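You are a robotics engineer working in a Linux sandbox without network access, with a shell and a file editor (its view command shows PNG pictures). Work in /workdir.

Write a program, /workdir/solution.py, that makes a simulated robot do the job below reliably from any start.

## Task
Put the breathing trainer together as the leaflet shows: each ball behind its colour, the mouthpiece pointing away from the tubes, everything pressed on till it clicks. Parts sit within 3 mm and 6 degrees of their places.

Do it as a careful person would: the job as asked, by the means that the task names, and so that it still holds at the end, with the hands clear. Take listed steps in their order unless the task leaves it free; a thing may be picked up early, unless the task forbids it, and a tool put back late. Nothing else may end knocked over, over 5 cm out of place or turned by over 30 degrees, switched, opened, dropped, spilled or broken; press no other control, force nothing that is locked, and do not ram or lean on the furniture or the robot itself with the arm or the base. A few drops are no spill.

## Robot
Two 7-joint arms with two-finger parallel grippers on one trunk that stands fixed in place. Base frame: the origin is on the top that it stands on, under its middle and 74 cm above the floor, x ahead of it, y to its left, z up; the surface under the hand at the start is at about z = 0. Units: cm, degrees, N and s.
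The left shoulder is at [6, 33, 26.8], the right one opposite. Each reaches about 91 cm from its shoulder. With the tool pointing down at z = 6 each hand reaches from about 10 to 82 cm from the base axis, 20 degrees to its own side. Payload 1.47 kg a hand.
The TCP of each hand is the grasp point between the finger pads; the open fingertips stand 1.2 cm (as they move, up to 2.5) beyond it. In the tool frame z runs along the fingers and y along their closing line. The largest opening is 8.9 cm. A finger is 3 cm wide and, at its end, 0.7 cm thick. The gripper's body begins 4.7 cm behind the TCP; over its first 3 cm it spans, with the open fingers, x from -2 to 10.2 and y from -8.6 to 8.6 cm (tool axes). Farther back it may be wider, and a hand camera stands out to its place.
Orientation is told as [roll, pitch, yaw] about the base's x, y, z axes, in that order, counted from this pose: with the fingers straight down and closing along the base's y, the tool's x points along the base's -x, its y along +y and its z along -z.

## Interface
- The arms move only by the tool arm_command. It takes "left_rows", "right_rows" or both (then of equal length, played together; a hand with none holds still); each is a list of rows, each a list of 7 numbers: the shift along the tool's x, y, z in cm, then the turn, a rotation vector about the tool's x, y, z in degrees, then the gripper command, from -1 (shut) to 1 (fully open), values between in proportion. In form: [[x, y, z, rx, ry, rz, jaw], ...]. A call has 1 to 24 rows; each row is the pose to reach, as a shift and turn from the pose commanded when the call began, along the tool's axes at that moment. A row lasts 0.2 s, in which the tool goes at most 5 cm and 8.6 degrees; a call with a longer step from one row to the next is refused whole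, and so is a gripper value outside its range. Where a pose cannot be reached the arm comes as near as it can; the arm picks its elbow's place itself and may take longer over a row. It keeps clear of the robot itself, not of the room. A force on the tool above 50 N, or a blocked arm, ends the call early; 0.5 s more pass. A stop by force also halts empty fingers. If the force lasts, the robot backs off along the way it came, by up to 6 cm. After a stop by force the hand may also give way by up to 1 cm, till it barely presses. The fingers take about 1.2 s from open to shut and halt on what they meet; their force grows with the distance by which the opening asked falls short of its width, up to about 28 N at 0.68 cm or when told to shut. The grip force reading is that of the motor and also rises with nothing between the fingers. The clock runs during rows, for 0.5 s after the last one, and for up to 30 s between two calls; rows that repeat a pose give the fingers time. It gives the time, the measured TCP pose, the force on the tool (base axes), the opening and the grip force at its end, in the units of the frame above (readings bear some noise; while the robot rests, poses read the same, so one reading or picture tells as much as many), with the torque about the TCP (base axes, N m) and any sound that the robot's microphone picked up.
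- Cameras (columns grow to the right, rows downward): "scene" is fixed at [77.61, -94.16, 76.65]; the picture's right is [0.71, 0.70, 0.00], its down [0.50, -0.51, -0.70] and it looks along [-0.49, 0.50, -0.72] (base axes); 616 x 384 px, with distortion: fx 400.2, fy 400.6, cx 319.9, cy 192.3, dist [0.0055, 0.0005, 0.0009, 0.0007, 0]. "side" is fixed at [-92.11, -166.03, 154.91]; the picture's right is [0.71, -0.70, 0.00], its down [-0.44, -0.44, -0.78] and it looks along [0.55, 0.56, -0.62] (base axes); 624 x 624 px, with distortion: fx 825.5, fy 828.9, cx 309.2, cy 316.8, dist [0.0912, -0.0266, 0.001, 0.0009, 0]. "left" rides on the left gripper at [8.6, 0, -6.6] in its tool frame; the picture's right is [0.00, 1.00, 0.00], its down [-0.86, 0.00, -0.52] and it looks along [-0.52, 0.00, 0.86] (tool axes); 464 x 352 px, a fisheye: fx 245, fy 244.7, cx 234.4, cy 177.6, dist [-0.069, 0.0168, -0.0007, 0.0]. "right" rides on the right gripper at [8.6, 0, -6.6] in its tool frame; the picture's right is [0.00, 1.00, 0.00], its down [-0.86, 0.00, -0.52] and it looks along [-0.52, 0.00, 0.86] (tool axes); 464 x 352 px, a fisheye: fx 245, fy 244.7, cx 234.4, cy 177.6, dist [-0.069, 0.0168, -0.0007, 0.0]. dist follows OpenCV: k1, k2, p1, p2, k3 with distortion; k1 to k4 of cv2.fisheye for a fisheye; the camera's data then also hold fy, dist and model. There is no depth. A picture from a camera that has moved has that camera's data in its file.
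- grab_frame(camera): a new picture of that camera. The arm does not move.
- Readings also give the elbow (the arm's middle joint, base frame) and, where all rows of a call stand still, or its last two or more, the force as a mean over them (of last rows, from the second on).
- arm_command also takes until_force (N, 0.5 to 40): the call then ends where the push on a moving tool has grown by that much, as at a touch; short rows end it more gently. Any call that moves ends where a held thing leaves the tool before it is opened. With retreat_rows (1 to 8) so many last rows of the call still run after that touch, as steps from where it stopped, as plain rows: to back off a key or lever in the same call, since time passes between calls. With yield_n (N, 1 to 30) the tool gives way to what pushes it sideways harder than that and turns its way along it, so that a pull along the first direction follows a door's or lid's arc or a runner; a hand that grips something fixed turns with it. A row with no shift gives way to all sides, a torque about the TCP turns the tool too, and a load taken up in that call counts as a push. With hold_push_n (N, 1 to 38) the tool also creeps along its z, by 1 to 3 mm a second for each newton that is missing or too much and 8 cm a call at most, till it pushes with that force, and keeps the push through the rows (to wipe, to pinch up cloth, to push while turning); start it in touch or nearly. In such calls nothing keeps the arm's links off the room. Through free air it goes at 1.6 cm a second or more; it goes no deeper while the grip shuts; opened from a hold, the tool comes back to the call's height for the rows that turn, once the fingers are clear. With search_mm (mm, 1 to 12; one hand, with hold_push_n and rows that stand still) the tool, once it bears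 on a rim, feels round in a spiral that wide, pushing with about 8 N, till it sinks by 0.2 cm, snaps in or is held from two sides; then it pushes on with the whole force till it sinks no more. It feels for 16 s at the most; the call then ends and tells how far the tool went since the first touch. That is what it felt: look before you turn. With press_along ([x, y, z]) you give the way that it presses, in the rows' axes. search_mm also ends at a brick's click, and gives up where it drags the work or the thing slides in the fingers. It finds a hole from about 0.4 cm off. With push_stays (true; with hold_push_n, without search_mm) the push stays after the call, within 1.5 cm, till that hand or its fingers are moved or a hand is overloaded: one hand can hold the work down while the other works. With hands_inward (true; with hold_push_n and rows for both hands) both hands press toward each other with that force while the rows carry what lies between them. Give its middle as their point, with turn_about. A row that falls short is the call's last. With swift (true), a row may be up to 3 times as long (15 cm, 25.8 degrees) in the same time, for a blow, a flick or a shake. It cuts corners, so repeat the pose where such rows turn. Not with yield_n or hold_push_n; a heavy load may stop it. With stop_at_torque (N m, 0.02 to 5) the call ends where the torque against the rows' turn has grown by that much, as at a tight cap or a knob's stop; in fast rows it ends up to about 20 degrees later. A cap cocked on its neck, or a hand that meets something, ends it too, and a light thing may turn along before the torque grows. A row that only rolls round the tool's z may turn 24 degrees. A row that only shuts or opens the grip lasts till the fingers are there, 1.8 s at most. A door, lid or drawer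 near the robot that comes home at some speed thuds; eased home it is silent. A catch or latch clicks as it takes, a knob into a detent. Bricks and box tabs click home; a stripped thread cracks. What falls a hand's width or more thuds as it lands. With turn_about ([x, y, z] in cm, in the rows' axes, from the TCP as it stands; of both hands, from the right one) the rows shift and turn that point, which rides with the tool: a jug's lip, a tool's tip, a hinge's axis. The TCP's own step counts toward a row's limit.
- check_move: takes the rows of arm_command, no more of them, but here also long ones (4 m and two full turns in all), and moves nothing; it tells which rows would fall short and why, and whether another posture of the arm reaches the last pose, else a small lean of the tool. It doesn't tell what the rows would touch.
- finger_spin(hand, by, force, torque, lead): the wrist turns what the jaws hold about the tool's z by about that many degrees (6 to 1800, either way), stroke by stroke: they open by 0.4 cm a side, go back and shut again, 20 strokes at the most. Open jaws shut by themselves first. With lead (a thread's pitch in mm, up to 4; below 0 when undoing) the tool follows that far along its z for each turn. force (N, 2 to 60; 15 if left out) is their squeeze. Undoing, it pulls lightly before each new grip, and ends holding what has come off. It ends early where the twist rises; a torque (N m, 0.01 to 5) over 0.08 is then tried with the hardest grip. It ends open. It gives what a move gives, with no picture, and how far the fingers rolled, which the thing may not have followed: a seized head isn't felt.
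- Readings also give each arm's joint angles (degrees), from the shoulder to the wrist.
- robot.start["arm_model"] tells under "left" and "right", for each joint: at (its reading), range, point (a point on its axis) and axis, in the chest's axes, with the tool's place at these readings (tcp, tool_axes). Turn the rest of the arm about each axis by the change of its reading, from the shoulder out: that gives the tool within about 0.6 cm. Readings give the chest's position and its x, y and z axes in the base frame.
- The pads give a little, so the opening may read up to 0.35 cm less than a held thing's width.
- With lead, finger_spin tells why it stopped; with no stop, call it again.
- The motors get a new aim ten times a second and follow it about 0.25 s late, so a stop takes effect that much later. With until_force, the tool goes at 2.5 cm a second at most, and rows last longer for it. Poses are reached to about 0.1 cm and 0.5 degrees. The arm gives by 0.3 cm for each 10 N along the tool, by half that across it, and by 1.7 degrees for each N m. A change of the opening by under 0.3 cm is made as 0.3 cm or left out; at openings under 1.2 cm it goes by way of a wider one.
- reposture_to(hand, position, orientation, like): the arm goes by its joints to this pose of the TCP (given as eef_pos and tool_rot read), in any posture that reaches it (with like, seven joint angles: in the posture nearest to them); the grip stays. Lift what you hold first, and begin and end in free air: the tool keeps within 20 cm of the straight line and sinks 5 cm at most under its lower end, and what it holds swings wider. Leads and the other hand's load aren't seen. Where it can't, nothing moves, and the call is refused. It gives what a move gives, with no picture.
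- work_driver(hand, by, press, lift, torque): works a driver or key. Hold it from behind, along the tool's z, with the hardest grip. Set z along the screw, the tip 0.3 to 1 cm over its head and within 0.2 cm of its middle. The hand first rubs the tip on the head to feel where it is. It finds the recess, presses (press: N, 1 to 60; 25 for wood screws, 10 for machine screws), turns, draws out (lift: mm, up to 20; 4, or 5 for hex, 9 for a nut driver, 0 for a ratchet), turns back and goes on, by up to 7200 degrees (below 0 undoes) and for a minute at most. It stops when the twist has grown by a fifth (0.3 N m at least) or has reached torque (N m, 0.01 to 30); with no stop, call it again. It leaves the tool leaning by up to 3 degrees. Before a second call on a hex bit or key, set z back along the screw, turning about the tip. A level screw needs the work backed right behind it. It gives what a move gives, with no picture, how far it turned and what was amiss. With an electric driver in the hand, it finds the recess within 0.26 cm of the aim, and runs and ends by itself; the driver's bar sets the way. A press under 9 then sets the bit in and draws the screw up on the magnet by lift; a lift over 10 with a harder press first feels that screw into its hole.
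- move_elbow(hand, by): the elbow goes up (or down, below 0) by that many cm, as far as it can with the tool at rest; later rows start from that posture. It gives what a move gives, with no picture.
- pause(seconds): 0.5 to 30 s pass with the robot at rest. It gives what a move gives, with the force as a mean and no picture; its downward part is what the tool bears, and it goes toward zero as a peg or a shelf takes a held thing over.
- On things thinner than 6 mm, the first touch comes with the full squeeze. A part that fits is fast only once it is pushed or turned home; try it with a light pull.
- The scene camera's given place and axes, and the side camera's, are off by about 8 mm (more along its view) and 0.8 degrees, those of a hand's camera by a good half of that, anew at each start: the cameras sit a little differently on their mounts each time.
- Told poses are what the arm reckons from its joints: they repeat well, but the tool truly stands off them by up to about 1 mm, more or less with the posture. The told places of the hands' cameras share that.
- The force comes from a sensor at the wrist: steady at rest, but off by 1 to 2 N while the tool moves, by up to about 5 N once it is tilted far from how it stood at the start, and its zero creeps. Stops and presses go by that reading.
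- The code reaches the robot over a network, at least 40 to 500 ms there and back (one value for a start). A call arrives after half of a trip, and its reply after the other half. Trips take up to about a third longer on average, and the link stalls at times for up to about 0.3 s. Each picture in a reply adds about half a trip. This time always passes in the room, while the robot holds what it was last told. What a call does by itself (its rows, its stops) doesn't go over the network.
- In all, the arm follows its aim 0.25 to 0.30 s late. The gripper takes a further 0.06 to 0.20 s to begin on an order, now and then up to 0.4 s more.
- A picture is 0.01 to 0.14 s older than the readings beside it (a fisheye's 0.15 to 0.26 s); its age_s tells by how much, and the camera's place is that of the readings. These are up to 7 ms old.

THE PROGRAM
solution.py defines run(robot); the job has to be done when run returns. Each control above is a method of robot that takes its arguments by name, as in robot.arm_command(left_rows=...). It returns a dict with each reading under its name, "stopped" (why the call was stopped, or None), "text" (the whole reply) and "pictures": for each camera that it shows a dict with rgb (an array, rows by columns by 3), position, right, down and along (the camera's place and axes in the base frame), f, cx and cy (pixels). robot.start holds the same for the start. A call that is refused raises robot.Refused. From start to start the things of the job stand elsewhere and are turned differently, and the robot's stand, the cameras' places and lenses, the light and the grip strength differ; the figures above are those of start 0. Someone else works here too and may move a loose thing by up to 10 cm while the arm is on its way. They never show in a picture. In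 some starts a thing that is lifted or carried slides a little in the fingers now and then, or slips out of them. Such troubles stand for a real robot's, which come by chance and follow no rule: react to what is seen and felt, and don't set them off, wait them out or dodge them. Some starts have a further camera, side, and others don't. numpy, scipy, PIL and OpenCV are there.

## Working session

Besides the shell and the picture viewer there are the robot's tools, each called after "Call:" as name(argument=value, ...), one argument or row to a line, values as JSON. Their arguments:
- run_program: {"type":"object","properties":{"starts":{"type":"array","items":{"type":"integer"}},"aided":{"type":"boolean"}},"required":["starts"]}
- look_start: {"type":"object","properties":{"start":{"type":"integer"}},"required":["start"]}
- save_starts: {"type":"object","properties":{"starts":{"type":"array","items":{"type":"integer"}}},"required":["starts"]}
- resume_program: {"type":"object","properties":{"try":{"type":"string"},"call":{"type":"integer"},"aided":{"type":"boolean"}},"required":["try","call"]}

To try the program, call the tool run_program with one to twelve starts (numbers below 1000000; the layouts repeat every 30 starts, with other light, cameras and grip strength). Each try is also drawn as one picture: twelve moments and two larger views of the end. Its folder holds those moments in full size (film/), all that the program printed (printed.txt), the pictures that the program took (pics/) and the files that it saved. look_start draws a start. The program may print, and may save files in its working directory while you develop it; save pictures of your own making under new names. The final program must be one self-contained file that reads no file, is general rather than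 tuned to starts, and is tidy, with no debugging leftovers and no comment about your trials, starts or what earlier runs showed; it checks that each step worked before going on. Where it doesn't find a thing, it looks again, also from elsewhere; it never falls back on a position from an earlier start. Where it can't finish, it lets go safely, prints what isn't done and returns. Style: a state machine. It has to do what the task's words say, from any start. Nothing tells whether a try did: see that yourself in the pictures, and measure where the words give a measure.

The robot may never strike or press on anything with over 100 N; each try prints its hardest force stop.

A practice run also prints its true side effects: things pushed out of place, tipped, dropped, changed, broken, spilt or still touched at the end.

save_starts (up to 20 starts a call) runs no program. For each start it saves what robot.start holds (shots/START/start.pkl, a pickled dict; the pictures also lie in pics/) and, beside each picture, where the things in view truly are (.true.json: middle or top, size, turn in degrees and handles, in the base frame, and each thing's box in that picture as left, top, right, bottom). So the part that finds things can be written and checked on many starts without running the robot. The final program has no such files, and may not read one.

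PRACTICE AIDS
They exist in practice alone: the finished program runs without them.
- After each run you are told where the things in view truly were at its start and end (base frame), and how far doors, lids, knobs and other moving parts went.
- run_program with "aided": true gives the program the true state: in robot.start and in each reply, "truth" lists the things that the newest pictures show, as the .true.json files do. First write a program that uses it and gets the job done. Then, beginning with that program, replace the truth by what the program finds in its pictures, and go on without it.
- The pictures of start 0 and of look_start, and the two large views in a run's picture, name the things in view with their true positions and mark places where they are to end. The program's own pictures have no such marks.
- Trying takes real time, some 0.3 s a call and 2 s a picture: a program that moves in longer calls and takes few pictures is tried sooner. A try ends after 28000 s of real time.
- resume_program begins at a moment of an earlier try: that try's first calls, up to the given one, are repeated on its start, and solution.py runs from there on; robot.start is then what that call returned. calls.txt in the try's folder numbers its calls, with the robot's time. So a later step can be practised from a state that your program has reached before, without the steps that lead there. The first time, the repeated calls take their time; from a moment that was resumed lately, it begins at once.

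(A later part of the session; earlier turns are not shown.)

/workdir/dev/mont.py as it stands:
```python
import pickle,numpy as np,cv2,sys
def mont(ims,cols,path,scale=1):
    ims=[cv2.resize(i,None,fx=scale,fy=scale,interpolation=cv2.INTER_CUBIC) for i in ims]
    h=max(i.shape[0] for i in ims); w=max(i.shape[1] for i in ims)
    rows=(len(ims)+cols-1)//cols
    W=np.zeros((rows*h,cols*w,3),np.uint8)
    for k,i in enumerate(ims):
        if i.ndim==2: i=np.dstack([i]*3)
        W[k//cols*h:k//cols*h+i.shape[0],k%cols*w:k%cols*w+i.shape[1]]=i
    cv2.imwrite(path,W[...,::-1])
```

Call:
run_program(
  starts=[342,343,344,345,346,347,348,349,350,351,352,353],
)

```text
start 342: the program ran to its end; ended at 652 s after 358 calls; force stops 0; side effects: none; picture: runs/063_start342/film.png
truly, at the start (base frame, cm): trainer base middle [19.1, -54.2, 6.9], turned -23.0 degrees; red ball middle [23.9, -35.1, 1.7], turned -54.0 degrees; yellow ball middle [19.9, -24.6, 1.7], turned -178.0 degrees; green ball middle [20.2, -30.6, 1.7], turned -178.0 degrees; clear tube middle [27.9, -24.3, 6.4], turned -178.0 degrees; clear tube middle [28.2, -30.3, 6.4], turned -178.0 degrees; clear tube middle [28.4, -36.3, 6.4], turned -178.0 degrees; trainer cover middle [34.9, -57.3, 0.9], turned -96.0 degrees; air filter middle [3.1, -51.1, 1.9], turned -58.0 degrees; mouthpiece middle [22.1, -82.9, 1.6], turned -32.0 degrees; lead chart middle [54.1, 11.0, 8.9], turned -90.0 degrees; red lead middle [33.4, -6.3, 0.2]; blue lead middle [33.5, -15.3, 0.2]; pad board middle [25.5, 11.0, 1.4], turned -90.0 degrees; filter holder middle [22.0, -69.0, 0.5], turned -90.0 degrees; red plug middle [18.7, -4.0, 0.6], turned -90.0 degrees
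truly, at the end (base frame, cm): trainer base middle [19.2, -54.7, 6.9], turned -22.0 degrees; red ball middle [15.4, -50.7, 2.7], turned 174.0 degrees; yellow ball middle [19.0, -52.0, 2.7], turned 46.0 degrees; green ball middle [22.5, -53.5, 2.7], turned 154.0 degrees; clear tube middle [22.6, -53.5, 7.4], turned 143.0 degrees; clear tube middle [19.1, -52.1, 7.4], turned -129.0 degrees; clear tube middle [15.5, -50.6, 7.4], turned 155.0 degrees; trainer cover middle [20.1, -52.5, 13.4], turned -22.0 degrees; air filter middle [22.5, -59.3, 3.5], turned -64.0 degrees; mouthpiece middle [22.1, -60.2, 6.0], turned -22.0 degrees; filter holder middle [22.0, -69.0, 0.5], turned -90.0 degrees; leaflet middle [50.9, -60.8, 13.3], turned -90.0 degrees; peg drainer middle [24.1, -30.5, 1.0], turned -88.0 degrees
pick: the part slipped out of the fingers
All steps are made.

start 343: the program ran to its end; ended at 707 s after 431 calls; force stops 0; side effects: none; picture: runs/063_start343/film.png
truly, at the start (base frame, cm): trainer base middle [31.4, -49.0, 6.9], turned 129.0 degrees; red ball middle [21.0, -32.6, 1.7], turned -176.0 degrees; yellow ball middle [20.3, -20.6, 1.7], turned -176.0 degrees; green ball middle [24.5, -27.3, 1.7], turned 143.0 degrees; clear tube middle [28.3, -20.1, 6.4], turned -176.0 degrees; clear tube middle [28.6, -26.1, 6.4], turned -176.0 degrees; clear tube middle [29.0, -32.1, 6.4], turned -176.0 degrees; trainer cover middle [36.8, -76.3, 0.9], turned 175.0 degrees; air filter middle [15.0, -65.8, 1.9], turned -14.0 degrees; mouthpiece middle [24.1, -73.5, 1.2], turned -70.0 degrees; red lead middle [38.4, -1.3, 0.2]; blue lead middle [38.4, -10.3, 0.2]; lead chart middle [59.1, 16.0, 8.9], turned -90.0 degrees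; red plug middle [23.7, -3.6, 0.6], turned -90.0 degrees; red plug middle [23.7, 1.0, 0.6], turned -90.0 degrees; blue plug middle [23.7, -8.0, 0.6], turned -90.0 degrees
truly, at the end (base frame, cm): trainer base middle [31.3, -48.8, 6.9], turned 130.0 degrees; red ball middle [32.6, -54.0, 2.7], turned 38.0 degrees; yellow ball middle [30.2, -51.2, 2.7], turned 75.0 degrees; green ball middle [27.7, -48.2, 2.7], turned 102.0 degrees; clear tube middle [27.7, -48.3, 7.4], turned -48.0 degrees; clear tube middle [30.1, -51.2, 7.4], turned 85.0 degrees; clear tube middle [32.6, -54.1, 7.4], turned -19.0 degrees; trainer cover middle [29.4, -50.3, 13.4], turned 130.0 degrees; air filter middle [30.4, -43.2, 3.5], turned 85.0 degrees; mouthpiece middle [31.3, -42.5, 6.0], turned 129.0 degrees; leaflet middle [57.6, -46.4, 13.3], turned -88.0 degrees; peg drainer middle [24.6, -26.3, 1.0], turned -86.0 degrees; filter holder middle [27.0, -64.0, 0.5], turned -90.0 degrees; blue plug middle [23.7, -12.6, 0.6], turned -90.0 degrees; blue lead middle [38.4, -10.3, 0.2]; blue plug middle [23.7, -8.0, 0.6], turned -90.0 degrees
feel: the tube did not find its seat
All steps are made.

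start 344: the program ran to its end; ended at 579 s after 357 calls; force stops 0; side effects: none; picture: runs/063_start344/film.png
truly, at the start (base frame, cm): trainer base middle [24.8, -49.0, 6.9], turned 69.0 degrees; red ball middle [22.8, -28.9, 1.7], turned 145.0 degrees; yellow ball middle [29.5, -16.6, 1.7], turned 24.0 degrees; green ball middle [26.2, -23.9, 1.7], turned 145.0 degrees; clear tube middle [36.2, -23.5, 6.4], turned 145.0 degrees; clear tube middle [32.8, -28.5, 6.4], turned 145.0 degrees; clear tube middle [29.4, -33.4, 6.4], turned 145.0 degrees; trainer cover middle [11.6, -61.9, 0.9], turned 90.0 degrees; air filter middle [38.4, -51.6, 1.9], turned -64.0 degrees; mouthpiece middle [19.1, -71.7, 1.2], turned -29.0 degrees; red lead middle [38.4, -1.3, 0.2]; blue lead middle [38.4, -10.3, 0.2]; red plug middle [23.7, -3.6, 0.6], turned -90.0 degrees; blue plug middle [23.7, -8.0, 0.6], turned -90.0 degrees; red plug middle [23.7, 1.0, 0.6], turned -90.0 degrees; blue plug middle [23.7, -12.6, 0.6], turned -90.0 degrees
truly, at the end (base frame, cm): trainer base middle [24.9, -49.0, 6.9], turned 69.0 degrees; red ball middle [20.8, -52.7, 2.7], turned 162.0 degrees; yellow ball middle [22.2, -49.2, 2.7], turned 50.0 degrees; green ball middle [23.6, -45.7, 2.7], turned 28.0 degrees; clear tube middle [23.6, -45.7, 7.4], turned -155.0 degrees; clear tube middle [22.2, -49.2, 7.4], turned 9.0 degrees; clear tube middle [20.9, -52.8, 7.4], turned 55.0 degrees; trainer cover middle [22.6, -48.2, 13.4], turned 69.0 degrees; air filter middle [29.4, -45.6, 3.5], turned -25.0 degrees; mouthpiece middle [30.4, -46.0, 6.0], turned 70.0 degrees; filter holder middle [27.0, -64.0, 0.5], turned -90.0 degrees; peg drainer middle [29.4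, -26.2, 1.0], turned -125.0 degrees; leaflet middle [59.0, -47.2, 13.3], turned -92.0 degrees; blue plug middle [23.7, -12.6, 0.6], turned -90.0 degrees; blue lead middle [38.4, -10.3, 0.2]; blue plug middle [23.7, -8.0, 0.6], turned -90.0 degrees
All steps are made.

start 345: the program ran to its end; ended at 646 s after 460 calls; force stops 0; side effects: none; picture: runs/063_start345/film.png
truly, at the start (base frame, cm): trainer base middle [18.0, -16.1, 6.9], turned 179.0 degrees; red ball middle [10.1, 4.4, 1.7], turned 152.0 degrees; yellow ball middle [15.9, 14.9, 1.7], turned 152.0 degrees; green ball middle [13.0, 9.6, 1.7], turned 152.0 degrees; clear tube middle [22.9, 11.1, 6.4], turned 152.0 degrees; clear tube middle [20.0, 5.8, 6.4], turned 152.0 degrees; clear tube middle [17.2, 0.6, 6.4], turned 152.0 degrees; trainer cover middle [34.1, -7.3, 0.9], turned -93.0 degrees; air filter middle [35.0, -34.3, 1.9], turned 172.0 degrees; mouthpiece middle [14.5, -40.4, 1.6], turned -39.0 degrees; leaflet middle [53.8, -17.3, 13.3], turned -91.0 degrees; blue lead middle [33.5, 24.7, 0.2]; filter holder middle [22.0, -29.0, 0.5], turned -90.0 degrees; peg drainer middle [16.5, 7.7, 1.0], turned -118.0 degrees; red lead middle [33.4, 33.7, 0.2]; blue plug middle [18.7, 22.4, 0.6], turned -90.0 degrees
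truly, at the end (base frame, cm): trainer base middle [17.8, -15.8, 6.9], turned 177.0 degrees; red ball middle [22.5, -18.4, 2.7], turned -165.0 degrees; yellow ball middle [18.7, -18.2, 2.7], turned -180.0 degrees; green ball middle [14.9, -18.1, 2.7], turned -165.0 degrees; clear tube middle [15.0, -18.1, 7.4], turned 87.0 degrees; clear tube middle [18.8, -18.3, 7.4], turned -63.0 degrees; clear tube middle [22.6, -18.5, 7.4], turned -63.0 degrees; trainer cover middle [17.7, -18.2, 13.4], turned 177.0 degrees; air filter middle [13.1, -12.6, 3.5], turned -39.0 degrees; mouthpiece middle [13.2, -11.5, 6.0], turned 177.0 degrees; filter holder middle [22.0, -29.0, 0.5], turned -90.0 degrees; peg drainer middle [16.5, 7.7, 1.0], turned -118.0 degrees; leaflet middle [53.8, -17.3, 13.3], turned -91.0 degrees; blue plug middle [18.7, 22.4, 0.6], turned -90.0 degrees; blue plug middle [18.7, 27.0, 0.6], turned -90.0 degrees
feel: the cover did not find its seat
All steps are made.

start 346: the program ran to its end; ended at 584 s after 344 calls; force stops 0; side effects: none; picture: runs/063_start346/film.png
truly, at the start (base frame, cm): trainer base middle [30.0, -48.6, 6.9], turned 8.0 degrees; red ball middle [19.4, -30.2, 1.7], turned 157.0 degrees; yellow ball middle [24.2, -19.2, 1.7], turned 157.0 degrees; green ball middle [20.5, -23.1, 1.7], turned -39.0 degrees; clear tube middle [31.5, -22.4, 6.4], turned 157.0 degrees; clear tube middle [29.1, -27.9, 6.4], turned 157.0 degrees; clear tube middle [26.8, -33.4, 6.4], turned 157.0 degrees; trainer cover middle [46.1, -69.0, 0.9], turned 172.0 degrees; air filter middle [12.1, -52.4, 1.9], turned -27.0 degrees; mouthpiece middle [20.1, -75.9, 1.6], turned -68.0 degrees; red lead middle [38.4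, -1.3, 0.2]; blue lead middle [38.4, -10.3, 0.2]; leaflet middle [55.0, -39.1, 13.3], turned -102.0 degrees; filter holder middle [27.0, -64.0, 0.5], turned -90.0 degrees; red plug middle [23.7, -3.6, 0.6], turned -90.0 degrees; blue plug middle [23.7, -8.0, 0.6], turned -90.0 degrees
truly, at the end (base frame, cm): trainer base middle [30.0, -48.6, 6.9], turned 7.0 degrees; red ball middle [24.8, -46.8, 2.7], turned 83.0 degrees; yellow ball middle [28.7, -46.3, 2.7], turned -9.0 degrees; green ball middle [32.4, -45.8, 2.7], turned -70.0 degrees; clear tube middle [32.4, -45.8, 7.4], turned 158.0 degrees; clear tube middle [28.6, -46.3, 7.4], turned 136.0 degrees; clear tube middle [24.8, -46.8, 7.4], turned 98.0 degrees; trainer cover middle [29.7, -46.2, 13.4], turned 7.0 degrees; air filter middle [35.1, -50.9, 3.5], turned -84.0 degrees; mouthpiece middle [35.3, -52.0, 6.0], turned 6.0 degrees; filter holder middle [27.0, -64.0, 0.5], turned -90.0 degrees; leaflet middle [55.0, -39.1, 13.3], turned -102.0 degrees; peg drainer middle [25.4, -26.2, 1.0], turned -113.0 degrees; blue plug middle [23.7, -12.6, 0.6], turned -90.0 degrees
All steps are made.

start 347: the program ran to its end; ended at 548 s after 369 calls; force stops 0; side effects: none; picture: runs/063_start347/film.png
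truly, at the start (base frame, cm): trainer base middle [21.0, -53.0, 6.9], turned -87.0 degrees; red ball middle [23.1, -38.3, 1.7], turned -158.0 degrees; yellow ball middle [18.6, -27.2, 1.7], turned -158.0 degrees; green ball middle [22.0, -30.7, 1.7], turned 94.0 degrees; clear tube middle [26.0, -24.2, 6.4], turned -158.0 degrees; clear tube middle [28.2, -29.8, 6.4], turned -158.0 degrees; clear tube middle [30.5, -35.3, 6.4], turned -158.0 degrees; trainer cover middle [34.1, -73.5, 0.9], turned 103.0 degrees; air filter middle [9.2, -59.6, 1.9], turned 4.0 degrees; mouthpiece middle [10.6, -75.0, 1.6], turned -34.0 degrees; red lead middle [33.4, -6.3, 0.2]; lead chart middle [54.1, 11.0, 8.9], turned -90.0 degrees; blue lead middle [33.5, -15.3, 0.2]; pad board middle [25.5, 11.0, 1.4], turned -90.0 degrees; red plug middle [18.7, -8.6, 0.6], turned -90.0 degrees; red plug middle [18.7, -4.0, 0.6], turned -90.0 degrees
truly, at the end (base frame, cm): trainer base middle [21.1, -52.8, 6.9], turned -87.0 degrees; red ball middle [23.3, -47.8, 2.7], turned -112.0 degrees; yellow ball middle [23.5, -51.6, 2.7], turned -5.0 degrees; green ball middle [23.7, -55.4, 2.7], turned 2.0 degrees; clear tube middle [23.7, -55.4, 7.4], turned 102.0 degrees; clear tube middle [23.5, -51.6, 7.4], turned 63.0 degrees; clear tube middle [23.3, -47.8, 7.4], turned -162.0 degrees; trainer cover middle [23.5, -52.7, 13.4], turned -88.0 degrees; air filter middle [18.4, -57.8, 3.5], turned -84.0 degrees; mouthpiece middle [17.3, -57.8, 6.0], turned -88.0 degrees; filter holder middle [22.0, -69.0, 0.5], turned -90.0 degrees; peg drainer middle [24.5, -31.3, 1.0], turned -68.0 degrees; leaflet middle [52.3, -51.7, 13.3], turned -87.0 degrees; blue plug middle [18.7, -17.6, 0.6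], turned -90.0 degrees
pick: the cover is not where it was
All steps are made.

start 348: the program ran to its end; ended at 601 s after 340 calls; force stops 0; side effects: none; picture: runs/063_start348/film.png
truly, at the start (base frame, cm): trainer base middle [18.9, -13.3, 6.9], turned 6.0 degrees; red ball middle [12.6, 2.6, 1.7], turned 173.0 degrees; yellow ball middle [14.0, 14.5, 1.7], turned 173.0 degrees; green ball middle [13.3, 8.5, 1.7], turned 173.0 degrees; clear tube middle [22.0, 13.5, 6.4], turned 173.0 degrees; clear tube middle [21.2, 7.6, 6.4], turned 173.0 degrees; clear tube middle [20.5, 1.6, 6.4], turned 173.0 degrees; trainer cover middle [35.7, -30.3, 0.9], turned 87.0 degrees; air filter middle [24.0, -47.1, 1.9], turned 32.0 degrees; mouthpiece middle [27.2, -39.9, 1.6], turned -62.0 degrees; leaflet middle [53.8, -13.4, 13.3], turned -90.0 degrees; blue lead middle [33.5, 24.7, 0.2]; peg drainer middle [17.3, 8.1, 1.0], turned -97.0 degrees; filter holder middle [22.0, -29.0, 0.5], turned -90.0 degrees; blue plug middle [18.7, 22.4, 0.6], turned -90.0 degrees; red lead middle [33.4, 33.7, 0.2]
truly, at the end (base frame, cm): trainer base middle [18.9, -13.3, 6.9], turned 6.0 degrees; red ball middle [13.8, -11.4, 2.7], turned 163.0 degrees; yellow ball middle [17.5, -11.1, 2.7], turned 142.0 degrees; green ball middle [21.4, -10.6, 2.7], turned -7.0 degrees; clear tube middle [21.3, -10.7, 7.4], turned -144.0 degrees; clear tube middle [17.6, -11.0, 7.4], turned 126.0 degrees; clear tube middle [13.8, -11.4, 7.4], turned -84.0 degrees; trainer cover middle [18.7, -10.9, 13.4], turned 6.0 degrees; air filter middle [24.0, -15.8, 3.5], turned 37.0 degrees; mouthpiece middle [24.1, -16.9, 6.0], turned 5.0 degrees; filter holder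 middle [22.0, -29.0, 0.5], turned -90.0 degrees; peg drainer middle [17.3, 8.0, 1.0], turned -97.0 degrees; leaflet middle [53.8, -13.4, 13.3], turned -90.0 degrees; blue plug middle [18.7, 22.4, 0.6], turned -90.0 degrees
pick: the part slipped out of the fingers
All steps are made. The last look could not confirm: tube behind the yellow dot, tube behind the green dot.

start 349: the program ran to its end; ended at 1109 s after 522 calls; force stops 0; side effects: none; picture: runs/063_start349/film.png
truly, at the start (base frame, cm): trainer base middle [23.5, -39.9, 6.9], turned -149.0 degrees; red ball middle [17.5, -23.7, 1.7], turned -163.0 degrees; yellow ball middle [13.8, -12.1, 1.7], turned -162.0 degrees; green ball middle [24.0, -24.4, 1.7], turned -74.0 degrees; clear tube middle [21.4, -9.7, 6.4], turned -162.0 degrees; clear tube middle [23.3, -15.4, 6.4], turned -162.0 degrees; clear tube middle [25.1, -21.1, 6.4], turned -162.0 degrees; trainer cover middle [38.4, -48.9, 0.9], turned 105.0 degrees; air filter middle [37.5, -36.8, 1.9], turned 158.0 degrees; mouthpiece middle [18.7, -55.1, 1.2], turned 56.0 degrees; blue lead middle [38.5, -0.3, 0.2]; red lead middle [38.4, 8.7, 0.2]; blue plug middle [23.7, -2.6, 0.6], turned -90.0 degrees; blue plug middle [23.7, 2.0, 0.6], turned -90.0 degrees; red plug middle [23.7, 6.4, 0.6], turned -90.0 degrees; red plug middle [23.7, 11.0, 0.6], turned -90.0 degrees
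truly, at the end (base frame, cm): trainer base middle [27.1, -38.6, 6.9], turned 89.0 degrees; red ball middle [24.7, -43.4, 2.7], turned 3.0 degrees; yellow ball middle [24.6, -39.7, 2.7], turned 77.0 degrees; green ball middle [24.7, -35.9, 2.7], turned -39.0 degrees; clear tube middle [24.7, -35.8, 7.4], turned 104.0 degrees; clear tube middle [24.7, -39.6, 7.4], turned 29.0 degrees; clear tube middle [24.6, -43.4, 7.4], turned 89.0 degrees; trainer cover middle [24.7, -38.5, 13.4], turned 89.0 degrees; air filter middle [30.1, -33.8, 3.5], turned 42.0 degrees; mouthpiece middle [31.2, -33.8, 6.0], turned 90.0 degrees; filter holder middle [27.0, -54.0, 0.5], turned -90.0 degrees; peg drainer middle [19.5, -16.8, 1.0], turned -72.0 degrees; leaflet middle [58.8, -38.4, 13.3], turned -86.0 degrees; blue plug middle [23.7, -2.6, 0.6], turned -90.0 degrees; blue lead middle [38.5, -0.3, 0.2]; blue plug middle [23.7, 2.0, 0.6], turned -90.0 degrees
All steps are made.

start 350: the program ran to its end; ended at 527 s after 320 calls; force stops 0; side effects: none; picture: runs/063_start350/film.png
truly, at the start (base frame, cm): trainer base middle [17.7, -51.0, 6.9], turned -103.0 degrees; red ball middle [21.2, -35.1, 1.7], turned 174.0 degrees; yellow ball middle [22.4, -23.1, 1.7], turned 174.0 degrees; green ball middle [20.4, -27.6, 1.7], turned -79.0 degrees; clear tube middle [30.4, -23.9, 6.4], turned 174.0 degrees; clear tube middle [29.8, -29.9, 6.4], turned 174.0 degrees; clear tube middle [29.2, -35.9, 6.4], turned 174.0 degrees; trainer cover middle [33.7, -67.8, 0.9], turned 86.0 degrees; air filter middle [37.0, -47.6, 1.9], turned -22.0 degrees; mouthpiece middle [19.0, -73.2, 1.6], turned -63.0 degrees; red lead middle [38.4, -1.3, 0.2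]; blue lead middle [38.4, -10.3, 0.2]; lead chart middle [59.1, 16.0, 8.9], turned -90.0 degrees; red plug middle [23.7, -3.6, 0.6], turned -90.0 degrees; red plug middle [23.7, 1.0, 0.6], turned -90.0 degrees; blue plug middle [23.7, -8.0, 0.6], turned -90.0 degrees
truly, at the end (base frame, cm): trainer base middle [17.8, -50.7, 6.9], turned -103.0 degrees; red ball middle [21.2, -46.4, 2.7], turned 31.0 degrees; yellow ball middle [20.4, -50.2, 2.7], turned 176.0 degrees; green ball middle [19.5, -53.8, 2.7], turned 161.0 degrees; clear tube middle [19.5, -53.9, 7.4], turned 32.0 degrees; clear tube middle [20.3, -50.2, 7.4], turned 136.0 degrees; clear tube middle [21.2, -46.5, 7.4], turned -177.0 degrees; trainer cover middle [20.1, -51.2, 13.4], turned -104.0 degrees; air filter middle [13.8, -54.7, 3.5], turned -140.0 degrees; mouthpiece middle [12.7, -54.5, 6.0], turned -102.0 degrees; filter holder middle [27.0, -64.0, 0.5], turned -90.0 degrees; peg drainer middle [25.7, -29.5, 1.0], turned -96.0 degrees; leaflet middle [55.4, -43.9, 13.3], turned -87.0 degrees
All steps are made. The last look could not confirm: tube behind the yellow dot.

start 351: the program ran to its end; ended at 839 s after 498 calls; force stops 0; side effects: none; picture: runs/063_start351/film.png
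truly, at the start (base frame, cm): trainer base middle [30.8, -38.5, 6.9], turned 95.0 degrees; red ball middle [13.6, -22.0, 1.7], turned 163.0 degrees; yellow ball middle [17.1, -10.5, 1.7], turned 163.0 degrees; green ball middle [15.3, -16.3, 1.7], turned 163.0 degrees; clear tube middle [24.7, -12.9, 6.4], turned 163.0 degrees; clear tube middle [23.0, -18.6, 6.4], turned 163.0 degrees; clear tube middle [21.3, -24.4, 6.4], turned 163.0 degrees; trainer cover middle [38.8, -58.4, 0.9], turned -20.0 degrees; air filter middle [14.3, -69.3, 1.9], turned 41.0 degrees; mouthpiece middle [21.1, -63.4, 1.2], turned 174.0 degrees; blue lead middle [38.5, -0.3, 0.2]; red lead middle [38.4, 8.7, 0.2]; blue plug middle [23.7, -2.6, 0.6], turned -90.0 degrees; blue plug middle [23.7, 2.0, 0.6], turned -90.0 degrees; red plug middle [23.7, 6.4, 0.6], turned -90.0 degrees; leaflet middle [59.4, -49.7, 13.3], turned -87.0 degrees
truly, at the end (base frame, cm): trainer base middle [30.9, -38.6, 6.9], turned 95.0 degrees; red ball middle [28.9, -43.7, 2.7], turned -47.0 degrees; yellow ball middle [28.7, -39.9, 2.7], turned 39.0 degrees; green ball middle [28.3, -36.2, 2.7], turned -150.0 degrees; clear tube middle [28.2, -36.1, 7.4], turned -115.0 degrees; clear tube middle [28.6, -39.9, 7.4], turned -130.0 degrees; clear tube middle [28.9, -43.7, 7.4], turned 95.0 degrees; trainer cover middle [28.5, -38.8, 13.4], turned 95.0 degrees; air filter middle [33.4, -33.5, 3.5], turned -10.0 degrees; mouthpiece middle [34.5, -33.4, 6.0], turned 95.0 degrees; filter holder middle [27.0, -54.0, 0.5], turned -90.0 degrees; peg drainer middle [19.2, -17.5, 1.0], turned -107.0 degrees; leaflet middle [59.4, -49.7, 13.3], turned -87.0 degrees; blue plug middle [23.7, -2.6, 0.6], turned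 -90.0 degrees; blue lead middle [38.5, -0.3, 0.2]; blue plug middle [23.7, 2.0, 0.6], turned -90.0 degrees
pick: the cover is not where it was
pick: the part slipped out of the fingers
All steps are made.

start 352: the program ran to its end; ended at 824 s after 406 calls; force stops 0; side effects: none; picture: runs/063_start352/film.png
truly, at the start (base frame, cm): trainer base middle [31.6, -23.4, 6.9], turned -99.0 degrees; red ball middle [10.2, -8.6, 1.7], turned 169.0 degrees; yellow ball middle [8.3, 3.9, 1.7], turned -67.0 degrees; green ball middle [10.9, -1.2, 1.7], turned -174.0 degrees; clear tube middle [18.2, 5.7, 6.4], turned -174.0 degrees; clear tube middle [18.8, -0.3, 6.4], turned -174.0 degrees; clear tube middle [19.5, -6.3, 6.4], turned -174.0 degrees; trainer cover middle [35.2, -43.0, 0.9], turned 102.0 degrees; air filter middle [18.5, -15.5, 1.9], turned 174.0 degrees; mouthpiece middle [19.0, -49.6, 1.2], turned -156.0 degrees; leaflet middle [52.1, -32.4, 13.3], turned -90.0 degrees; blue lead middle [33.5, 14.7, 0.2]; filter holder middle [22.0, -39.0, 0.5], turned -90.0 degrees; red lead middle [33.4, 23.7, 0.2]; peg drainer middle [14.9, -0.7, 1.0], turned -84.0 degrees; blue plug middle [18.7, 12.4, 0.6], turned -90.0 degrees
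truly, at the end (base frame, cm): trainer base middle [30.4, -14.8, 6.9], turned 60.0 degrees; red ball middle [25.9, -17.8, 2.7], turned -86.0 degrees; yellow ball middle [27.8, -14.4, 2.7], turned 72.0 degrees; green ball middle [29.7, -11.2, 2.7], turned -82.0 degrees; clear tube middle [29.7, -11.3, 7.4], turned -180.0 degrees; clear tube middle [27.8, -14.5, 7.4], turned -59.0 degrees; clear tube middle [25.9, -17.8, 7.4], turned 95.0 degrees; trainer cover middle [28.4, -13.6, 13.4], turned 60.0 degrees; air filter middle [35.4, -12.2, 3.5], turned 30.0 degrees; mouthpiece middle [36.4, -12.7, 6.0], turned 59.0 degrees; leaflet middle [52.1, -32.4, 13.3], turned -90.0 degrees; peg drainer middle [14.9, -0.7, 1.0], turned -84.0 degrees; filter holder middle [22.0, -39.0, 0.5], turned -90.0 degrees; blue lead middle [33.5, 14.7, 0.2]; blue plug middle [18.7, 12.4, 0.6], turned -90.0 degrees; blue plug middle [18.7, 17.0, 0.6], turned -90.0 degrees
All steps are made.

start 353: the program ran to its end; ended at 740 s after 437 calls; force stops 0; side effects: none; picture: runs/063_start353/film.png
truly, at the start (base frame, cm): trainer base middle [38.6, -41.1, 6.9], turned 100.0 degrees; red ball middle [18.7, -39.6, 1.7], turned -171.0 degrees; yellow ball middle [16.8, -27.8, 1.7], turned -171.0 degrees; green ball middle [17.7, -33.7, 1.7], turned -171.0 degrees; clear tube middle [24.7, -26.5, 6.4], turned -171.0 degrees; clear tube middle [25.6, -32.5, 6.4], turned -171.0 degrees; clear tube middle [26.6, -38.4, 6.4], turned -171.0 degrees; trainer cover middle [15.4, -76.7, 0.9], turned -174.0 degrees; air filter middle [15.9, -51.6, 1.9], turned -81.0 degrees; mouthpiece middle [34.6, -55.3, 1.2], turned 11.0 degrees; blue lead middle [38.5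, -5.3, 0.2]; red lead middle [38.4, 3.7, 0.2]; lead chart middle [59.1, 21.0, 8.9], turned -90.0 degrees; blue plug middle [23.7, -3.0, 0.6], turned -90.0 degrees; red plug middle [23.7, 1.4, 0.6], turned -90.0 degrees; blue plug middle [23.7, -7.6, 0.6], turned -90.0 degrees
truly, at the end (base frame, cm): trainer base middle [38.9, -38.7, 6.9], turned -90.0 degrees; red ball middle [41.3, -33.7, 2.7], turned 120.0 degrees; yellow ball middle [41.3, -37.5, 2.7], turned -163.0 degrees; green ball middle [41.3, -41.3, 2.7], turned 130.0 degrees; clear tube middle [41.3, -41.3, 7.4], turned 75.0 degrees; clear tube middle [41.3, -37.5, 7.4], turned -78.0 degrees; clear tube middle [41.3, -33.7, 7.4], turned 173.0 degrees; trainer cover middle [41.3, -38.6, 13.4], turned -90.0 degrees; air filter middle [35.9, -43.5, 3.5], turned -139.0 degrees; mouthpiece middle [34.8, -43.5, 6.0], turned -89.0 degrees; peg drainer middle [21.6, -33.0, 1.0], turned -81.0 degrees; leaflet middle [58.8, -47.5, 13.3], turned -87.0 degrees; filter holder middle [27.0, -59.0, 0.5], turned -90.0 degrees; blue plug middle [23.7, -7.6, 0.6], turned -90.0 degrees; blue lead middle [38.5, -5.3, 0.2]; blue plug middle [23.7, -3.0, 0.6], turned -90.0 degrees
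pick: the part slipped out of the fingers
All steps are made.
```

```bash
cd /workdir/dev; cat > measure.py <<'E'
import numpy as np,sys
# start | base x y yaw | red | yellow | green | 3 tubes | cover x y yaw | filter | mouthpiece x y yaw
SEAT=dict(red=(-4.9,2.4),yellow=(-1.1,2.4),green=(2.7,2.4),cover=(0,2.4),filter=(4.8,-3),mouth=(4.8,-4.05))
for line in open(sys.argv[1]):
    s,*f=[np.array(x.split(),float) for x in line.split('|')]
    b,r,y,g,t,c,fi,m=f; a=np.radians(b[2]); R=np.array([[np.cos(a),-np.sin(a)],[np.sin(a),np.cos(a)]])
    loc=lambda p:(p[:2]-b[:2])@R
    e={k:np.linalg.norm(loc(p)-SEAT[k]) for k,p in zip(SEAT,(r,y,g,c,fi,m))}
    T=sorted(map(loc,t.reshape(3,2)),key=lambda p:p[0]); e['tubes']=max(np.linalg.norm(p-SEAT[k]) for p,k in zip(T,SEAT))
    print(int(s[0]),'worst %.1f mm (%s)'%(10*max(e.values()),max(e,key=e.get)),'cover %+d deg, mouthpiece %+d deg'%(c[2]-b[2],m[2]-b[2]))
E
cat > /tmp/e063.txt <<'E'
342|19.2 -54.7 -22|15.4 -50.7|19.0 -52.0|22.5 -53.5|22.6 -53.5 19.1 -52.1 15.5 -50.6|20.1 -52.5 -22|22.5 -59.3|22.1 -60.2 -22
343|31.3 -48.8 130|32.6 -54.0|30.2 -51.2|27.7 -48.2|27.7 -48.3 30.1 -51.2 32.6 -54.1|29.4 -50.3 130|30.4 -43.2|31.3 -42.5 129
344|24.9 -49.0 69|20.8 -52.7|22.2 -49.2|23.6 -45.7|23.6 -45.7 22.2 -49.2 20.9 -52.8|22.6 -48.2 69|29.4 -45.6|30.4 -46.0 70
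345|17.8 -15.8 177|22.5 -18.4|18.7 -18.2|14.9 -18.1|15.0 -18.1 18.8 -18.3 22.6 -18.5|17.7 -18.2 177|13.1 -12.6|13.2 -11.5 177
346|30.0 -48.6 7|24.8 -46.8|28.7 -46.3|32.4 -45.8|32.4 -45.8 28.6 -46.3 24.8 -46.8|29.7 -46.2 7|35.1 -50.9|35.3 -52.0 6
347|21.1 -52.8 -87|23.3 -47.8|23.5 -51.6|23.7 -55.4|23.7 -55.4 23.5 -51.6 23.3 -47.8|23.5 -52.7 -88|18.4 -57.8|17.3 -57.8 -88
348|18.9 -13.3 6|13.8 -11.4|17.5 -11.1|21.4 -10.6|21.3 -10.7 17.6 -11.0 13.8 -11.4|18.7 -10.9 6|24.0 -15.8|24.1 -16.9 5
349|27.1 -38.6 89|24.7 -43.4|24.6 -39.7|24.7 -35.9|24.7 -35.8 24.7 -39.6 24.6 -43.4|24.7 -38.5 89|30.1 -33.8|31.2 -33.8 90
350|17.8 -50.7 -103|21.2 -46.4|20.4 -50.2|19.5 -53.8|19.5 -53.9 20.3 -50.2 21.2 -46.5|20.1 -51.2 -104|13.8 -54.7|12.7 -54.5 -102
351|30.9 -38.6 95|28.9 -43.7|28.7 -39.9|28.3 -36.2|28.2 -36.1 28.6 -39.9 28.9 -43.7|28.5 -38.8 95|33.4 -33.5|34.5 -33.4 95
352|30.4 -14.8 60|25.9 -17.8|27.8 -14.4|29.7 -11.2|29.7 -11.3 27.8 -14.5 25.9 -17.8|28.4 -13.6 60|35.4 -12.2|36.4 -12.7 59
353|38.9 -38.7 -90|41.3 -33.7|41.3 -37.5|41.3 -41.3|41.3 -41.3 41.3 -37.5 41.3 -33.7|41.3 -38.6 -90|35.9 -43.5|34.8 -43.5 -89
E
python3 measure.py /tmp/e063.txt; cat > lastpics.py <<'E'
import glob,sys,cv2,numpy as np
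from mont import mont
ims=[]
for d in sorted(glob.glob(f'/workdir/runs/{sys.argv[1]}_*')):
    f=sorted(glob.glob(d+'/pics/*_right.png'),key=lambda p:int(p.split('/')[-1].split('_')[0]))[int(sys.argv[2])]
    im=cv2.imread(f)[:,:,::-1]; im=cv2.resize(im[30:250,100:370],None,fx=1.5,fy=1.5,interpolation=cv2.INTER_CUBIC); cv2.putText(im,d[-3:],(5,22),0,.8,(255,255,0),2); ims.append(im)
mont(ims,4,'/tmp/m.png')
E
python3 lastpics.py 063 -2; head -3 ../runs/063_start342/calls.txt; ls ../runs/063_start342
```

```text
342 worst 1.7 mm (red) cover +0 deg, mouthpiece +0 deg
343 worst 1.1 mm (filter) cover +0 deg, mouthpiece -1 deg
344 worst 1.0 mm (red) cover +0 deg, mouthpiece +1 deg
345 worst 0.9 mm (yellow) cover +0 deg, mouthpiece +0 deg
346 worst 1.0 mm (yellow) cover +0 deg, mouthpiece -1 deg
347 worst 0.7 mm (green) cover -1 deg, mouthpiece -1 deg
348 worst 0.9 mm (yellow) cover +0 deg, mouthpiece -1 deg
349 worst 1.0 mm (red) cover +0 deg, mouthpiece +1 deg
350 worst 0.9 mm (tubes) cover -1 deg, mouthpiece +1 deg
351 worst 1.0 mm (yellow) cover +0 deg, mouthpiece +0 deg
352 worst 1.6 mm (yellow) cover +0 deg, mouthpiece -1 deg
353 worst 1.0 mm (green) cover +0 deg, mouthpiece +1 deg
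1 1.7 s arm_command
2 3.2 s arm_command
3 6.9 s reposture_to
calls.txt
film
film.png
pics
printed.txt
solution.py
```

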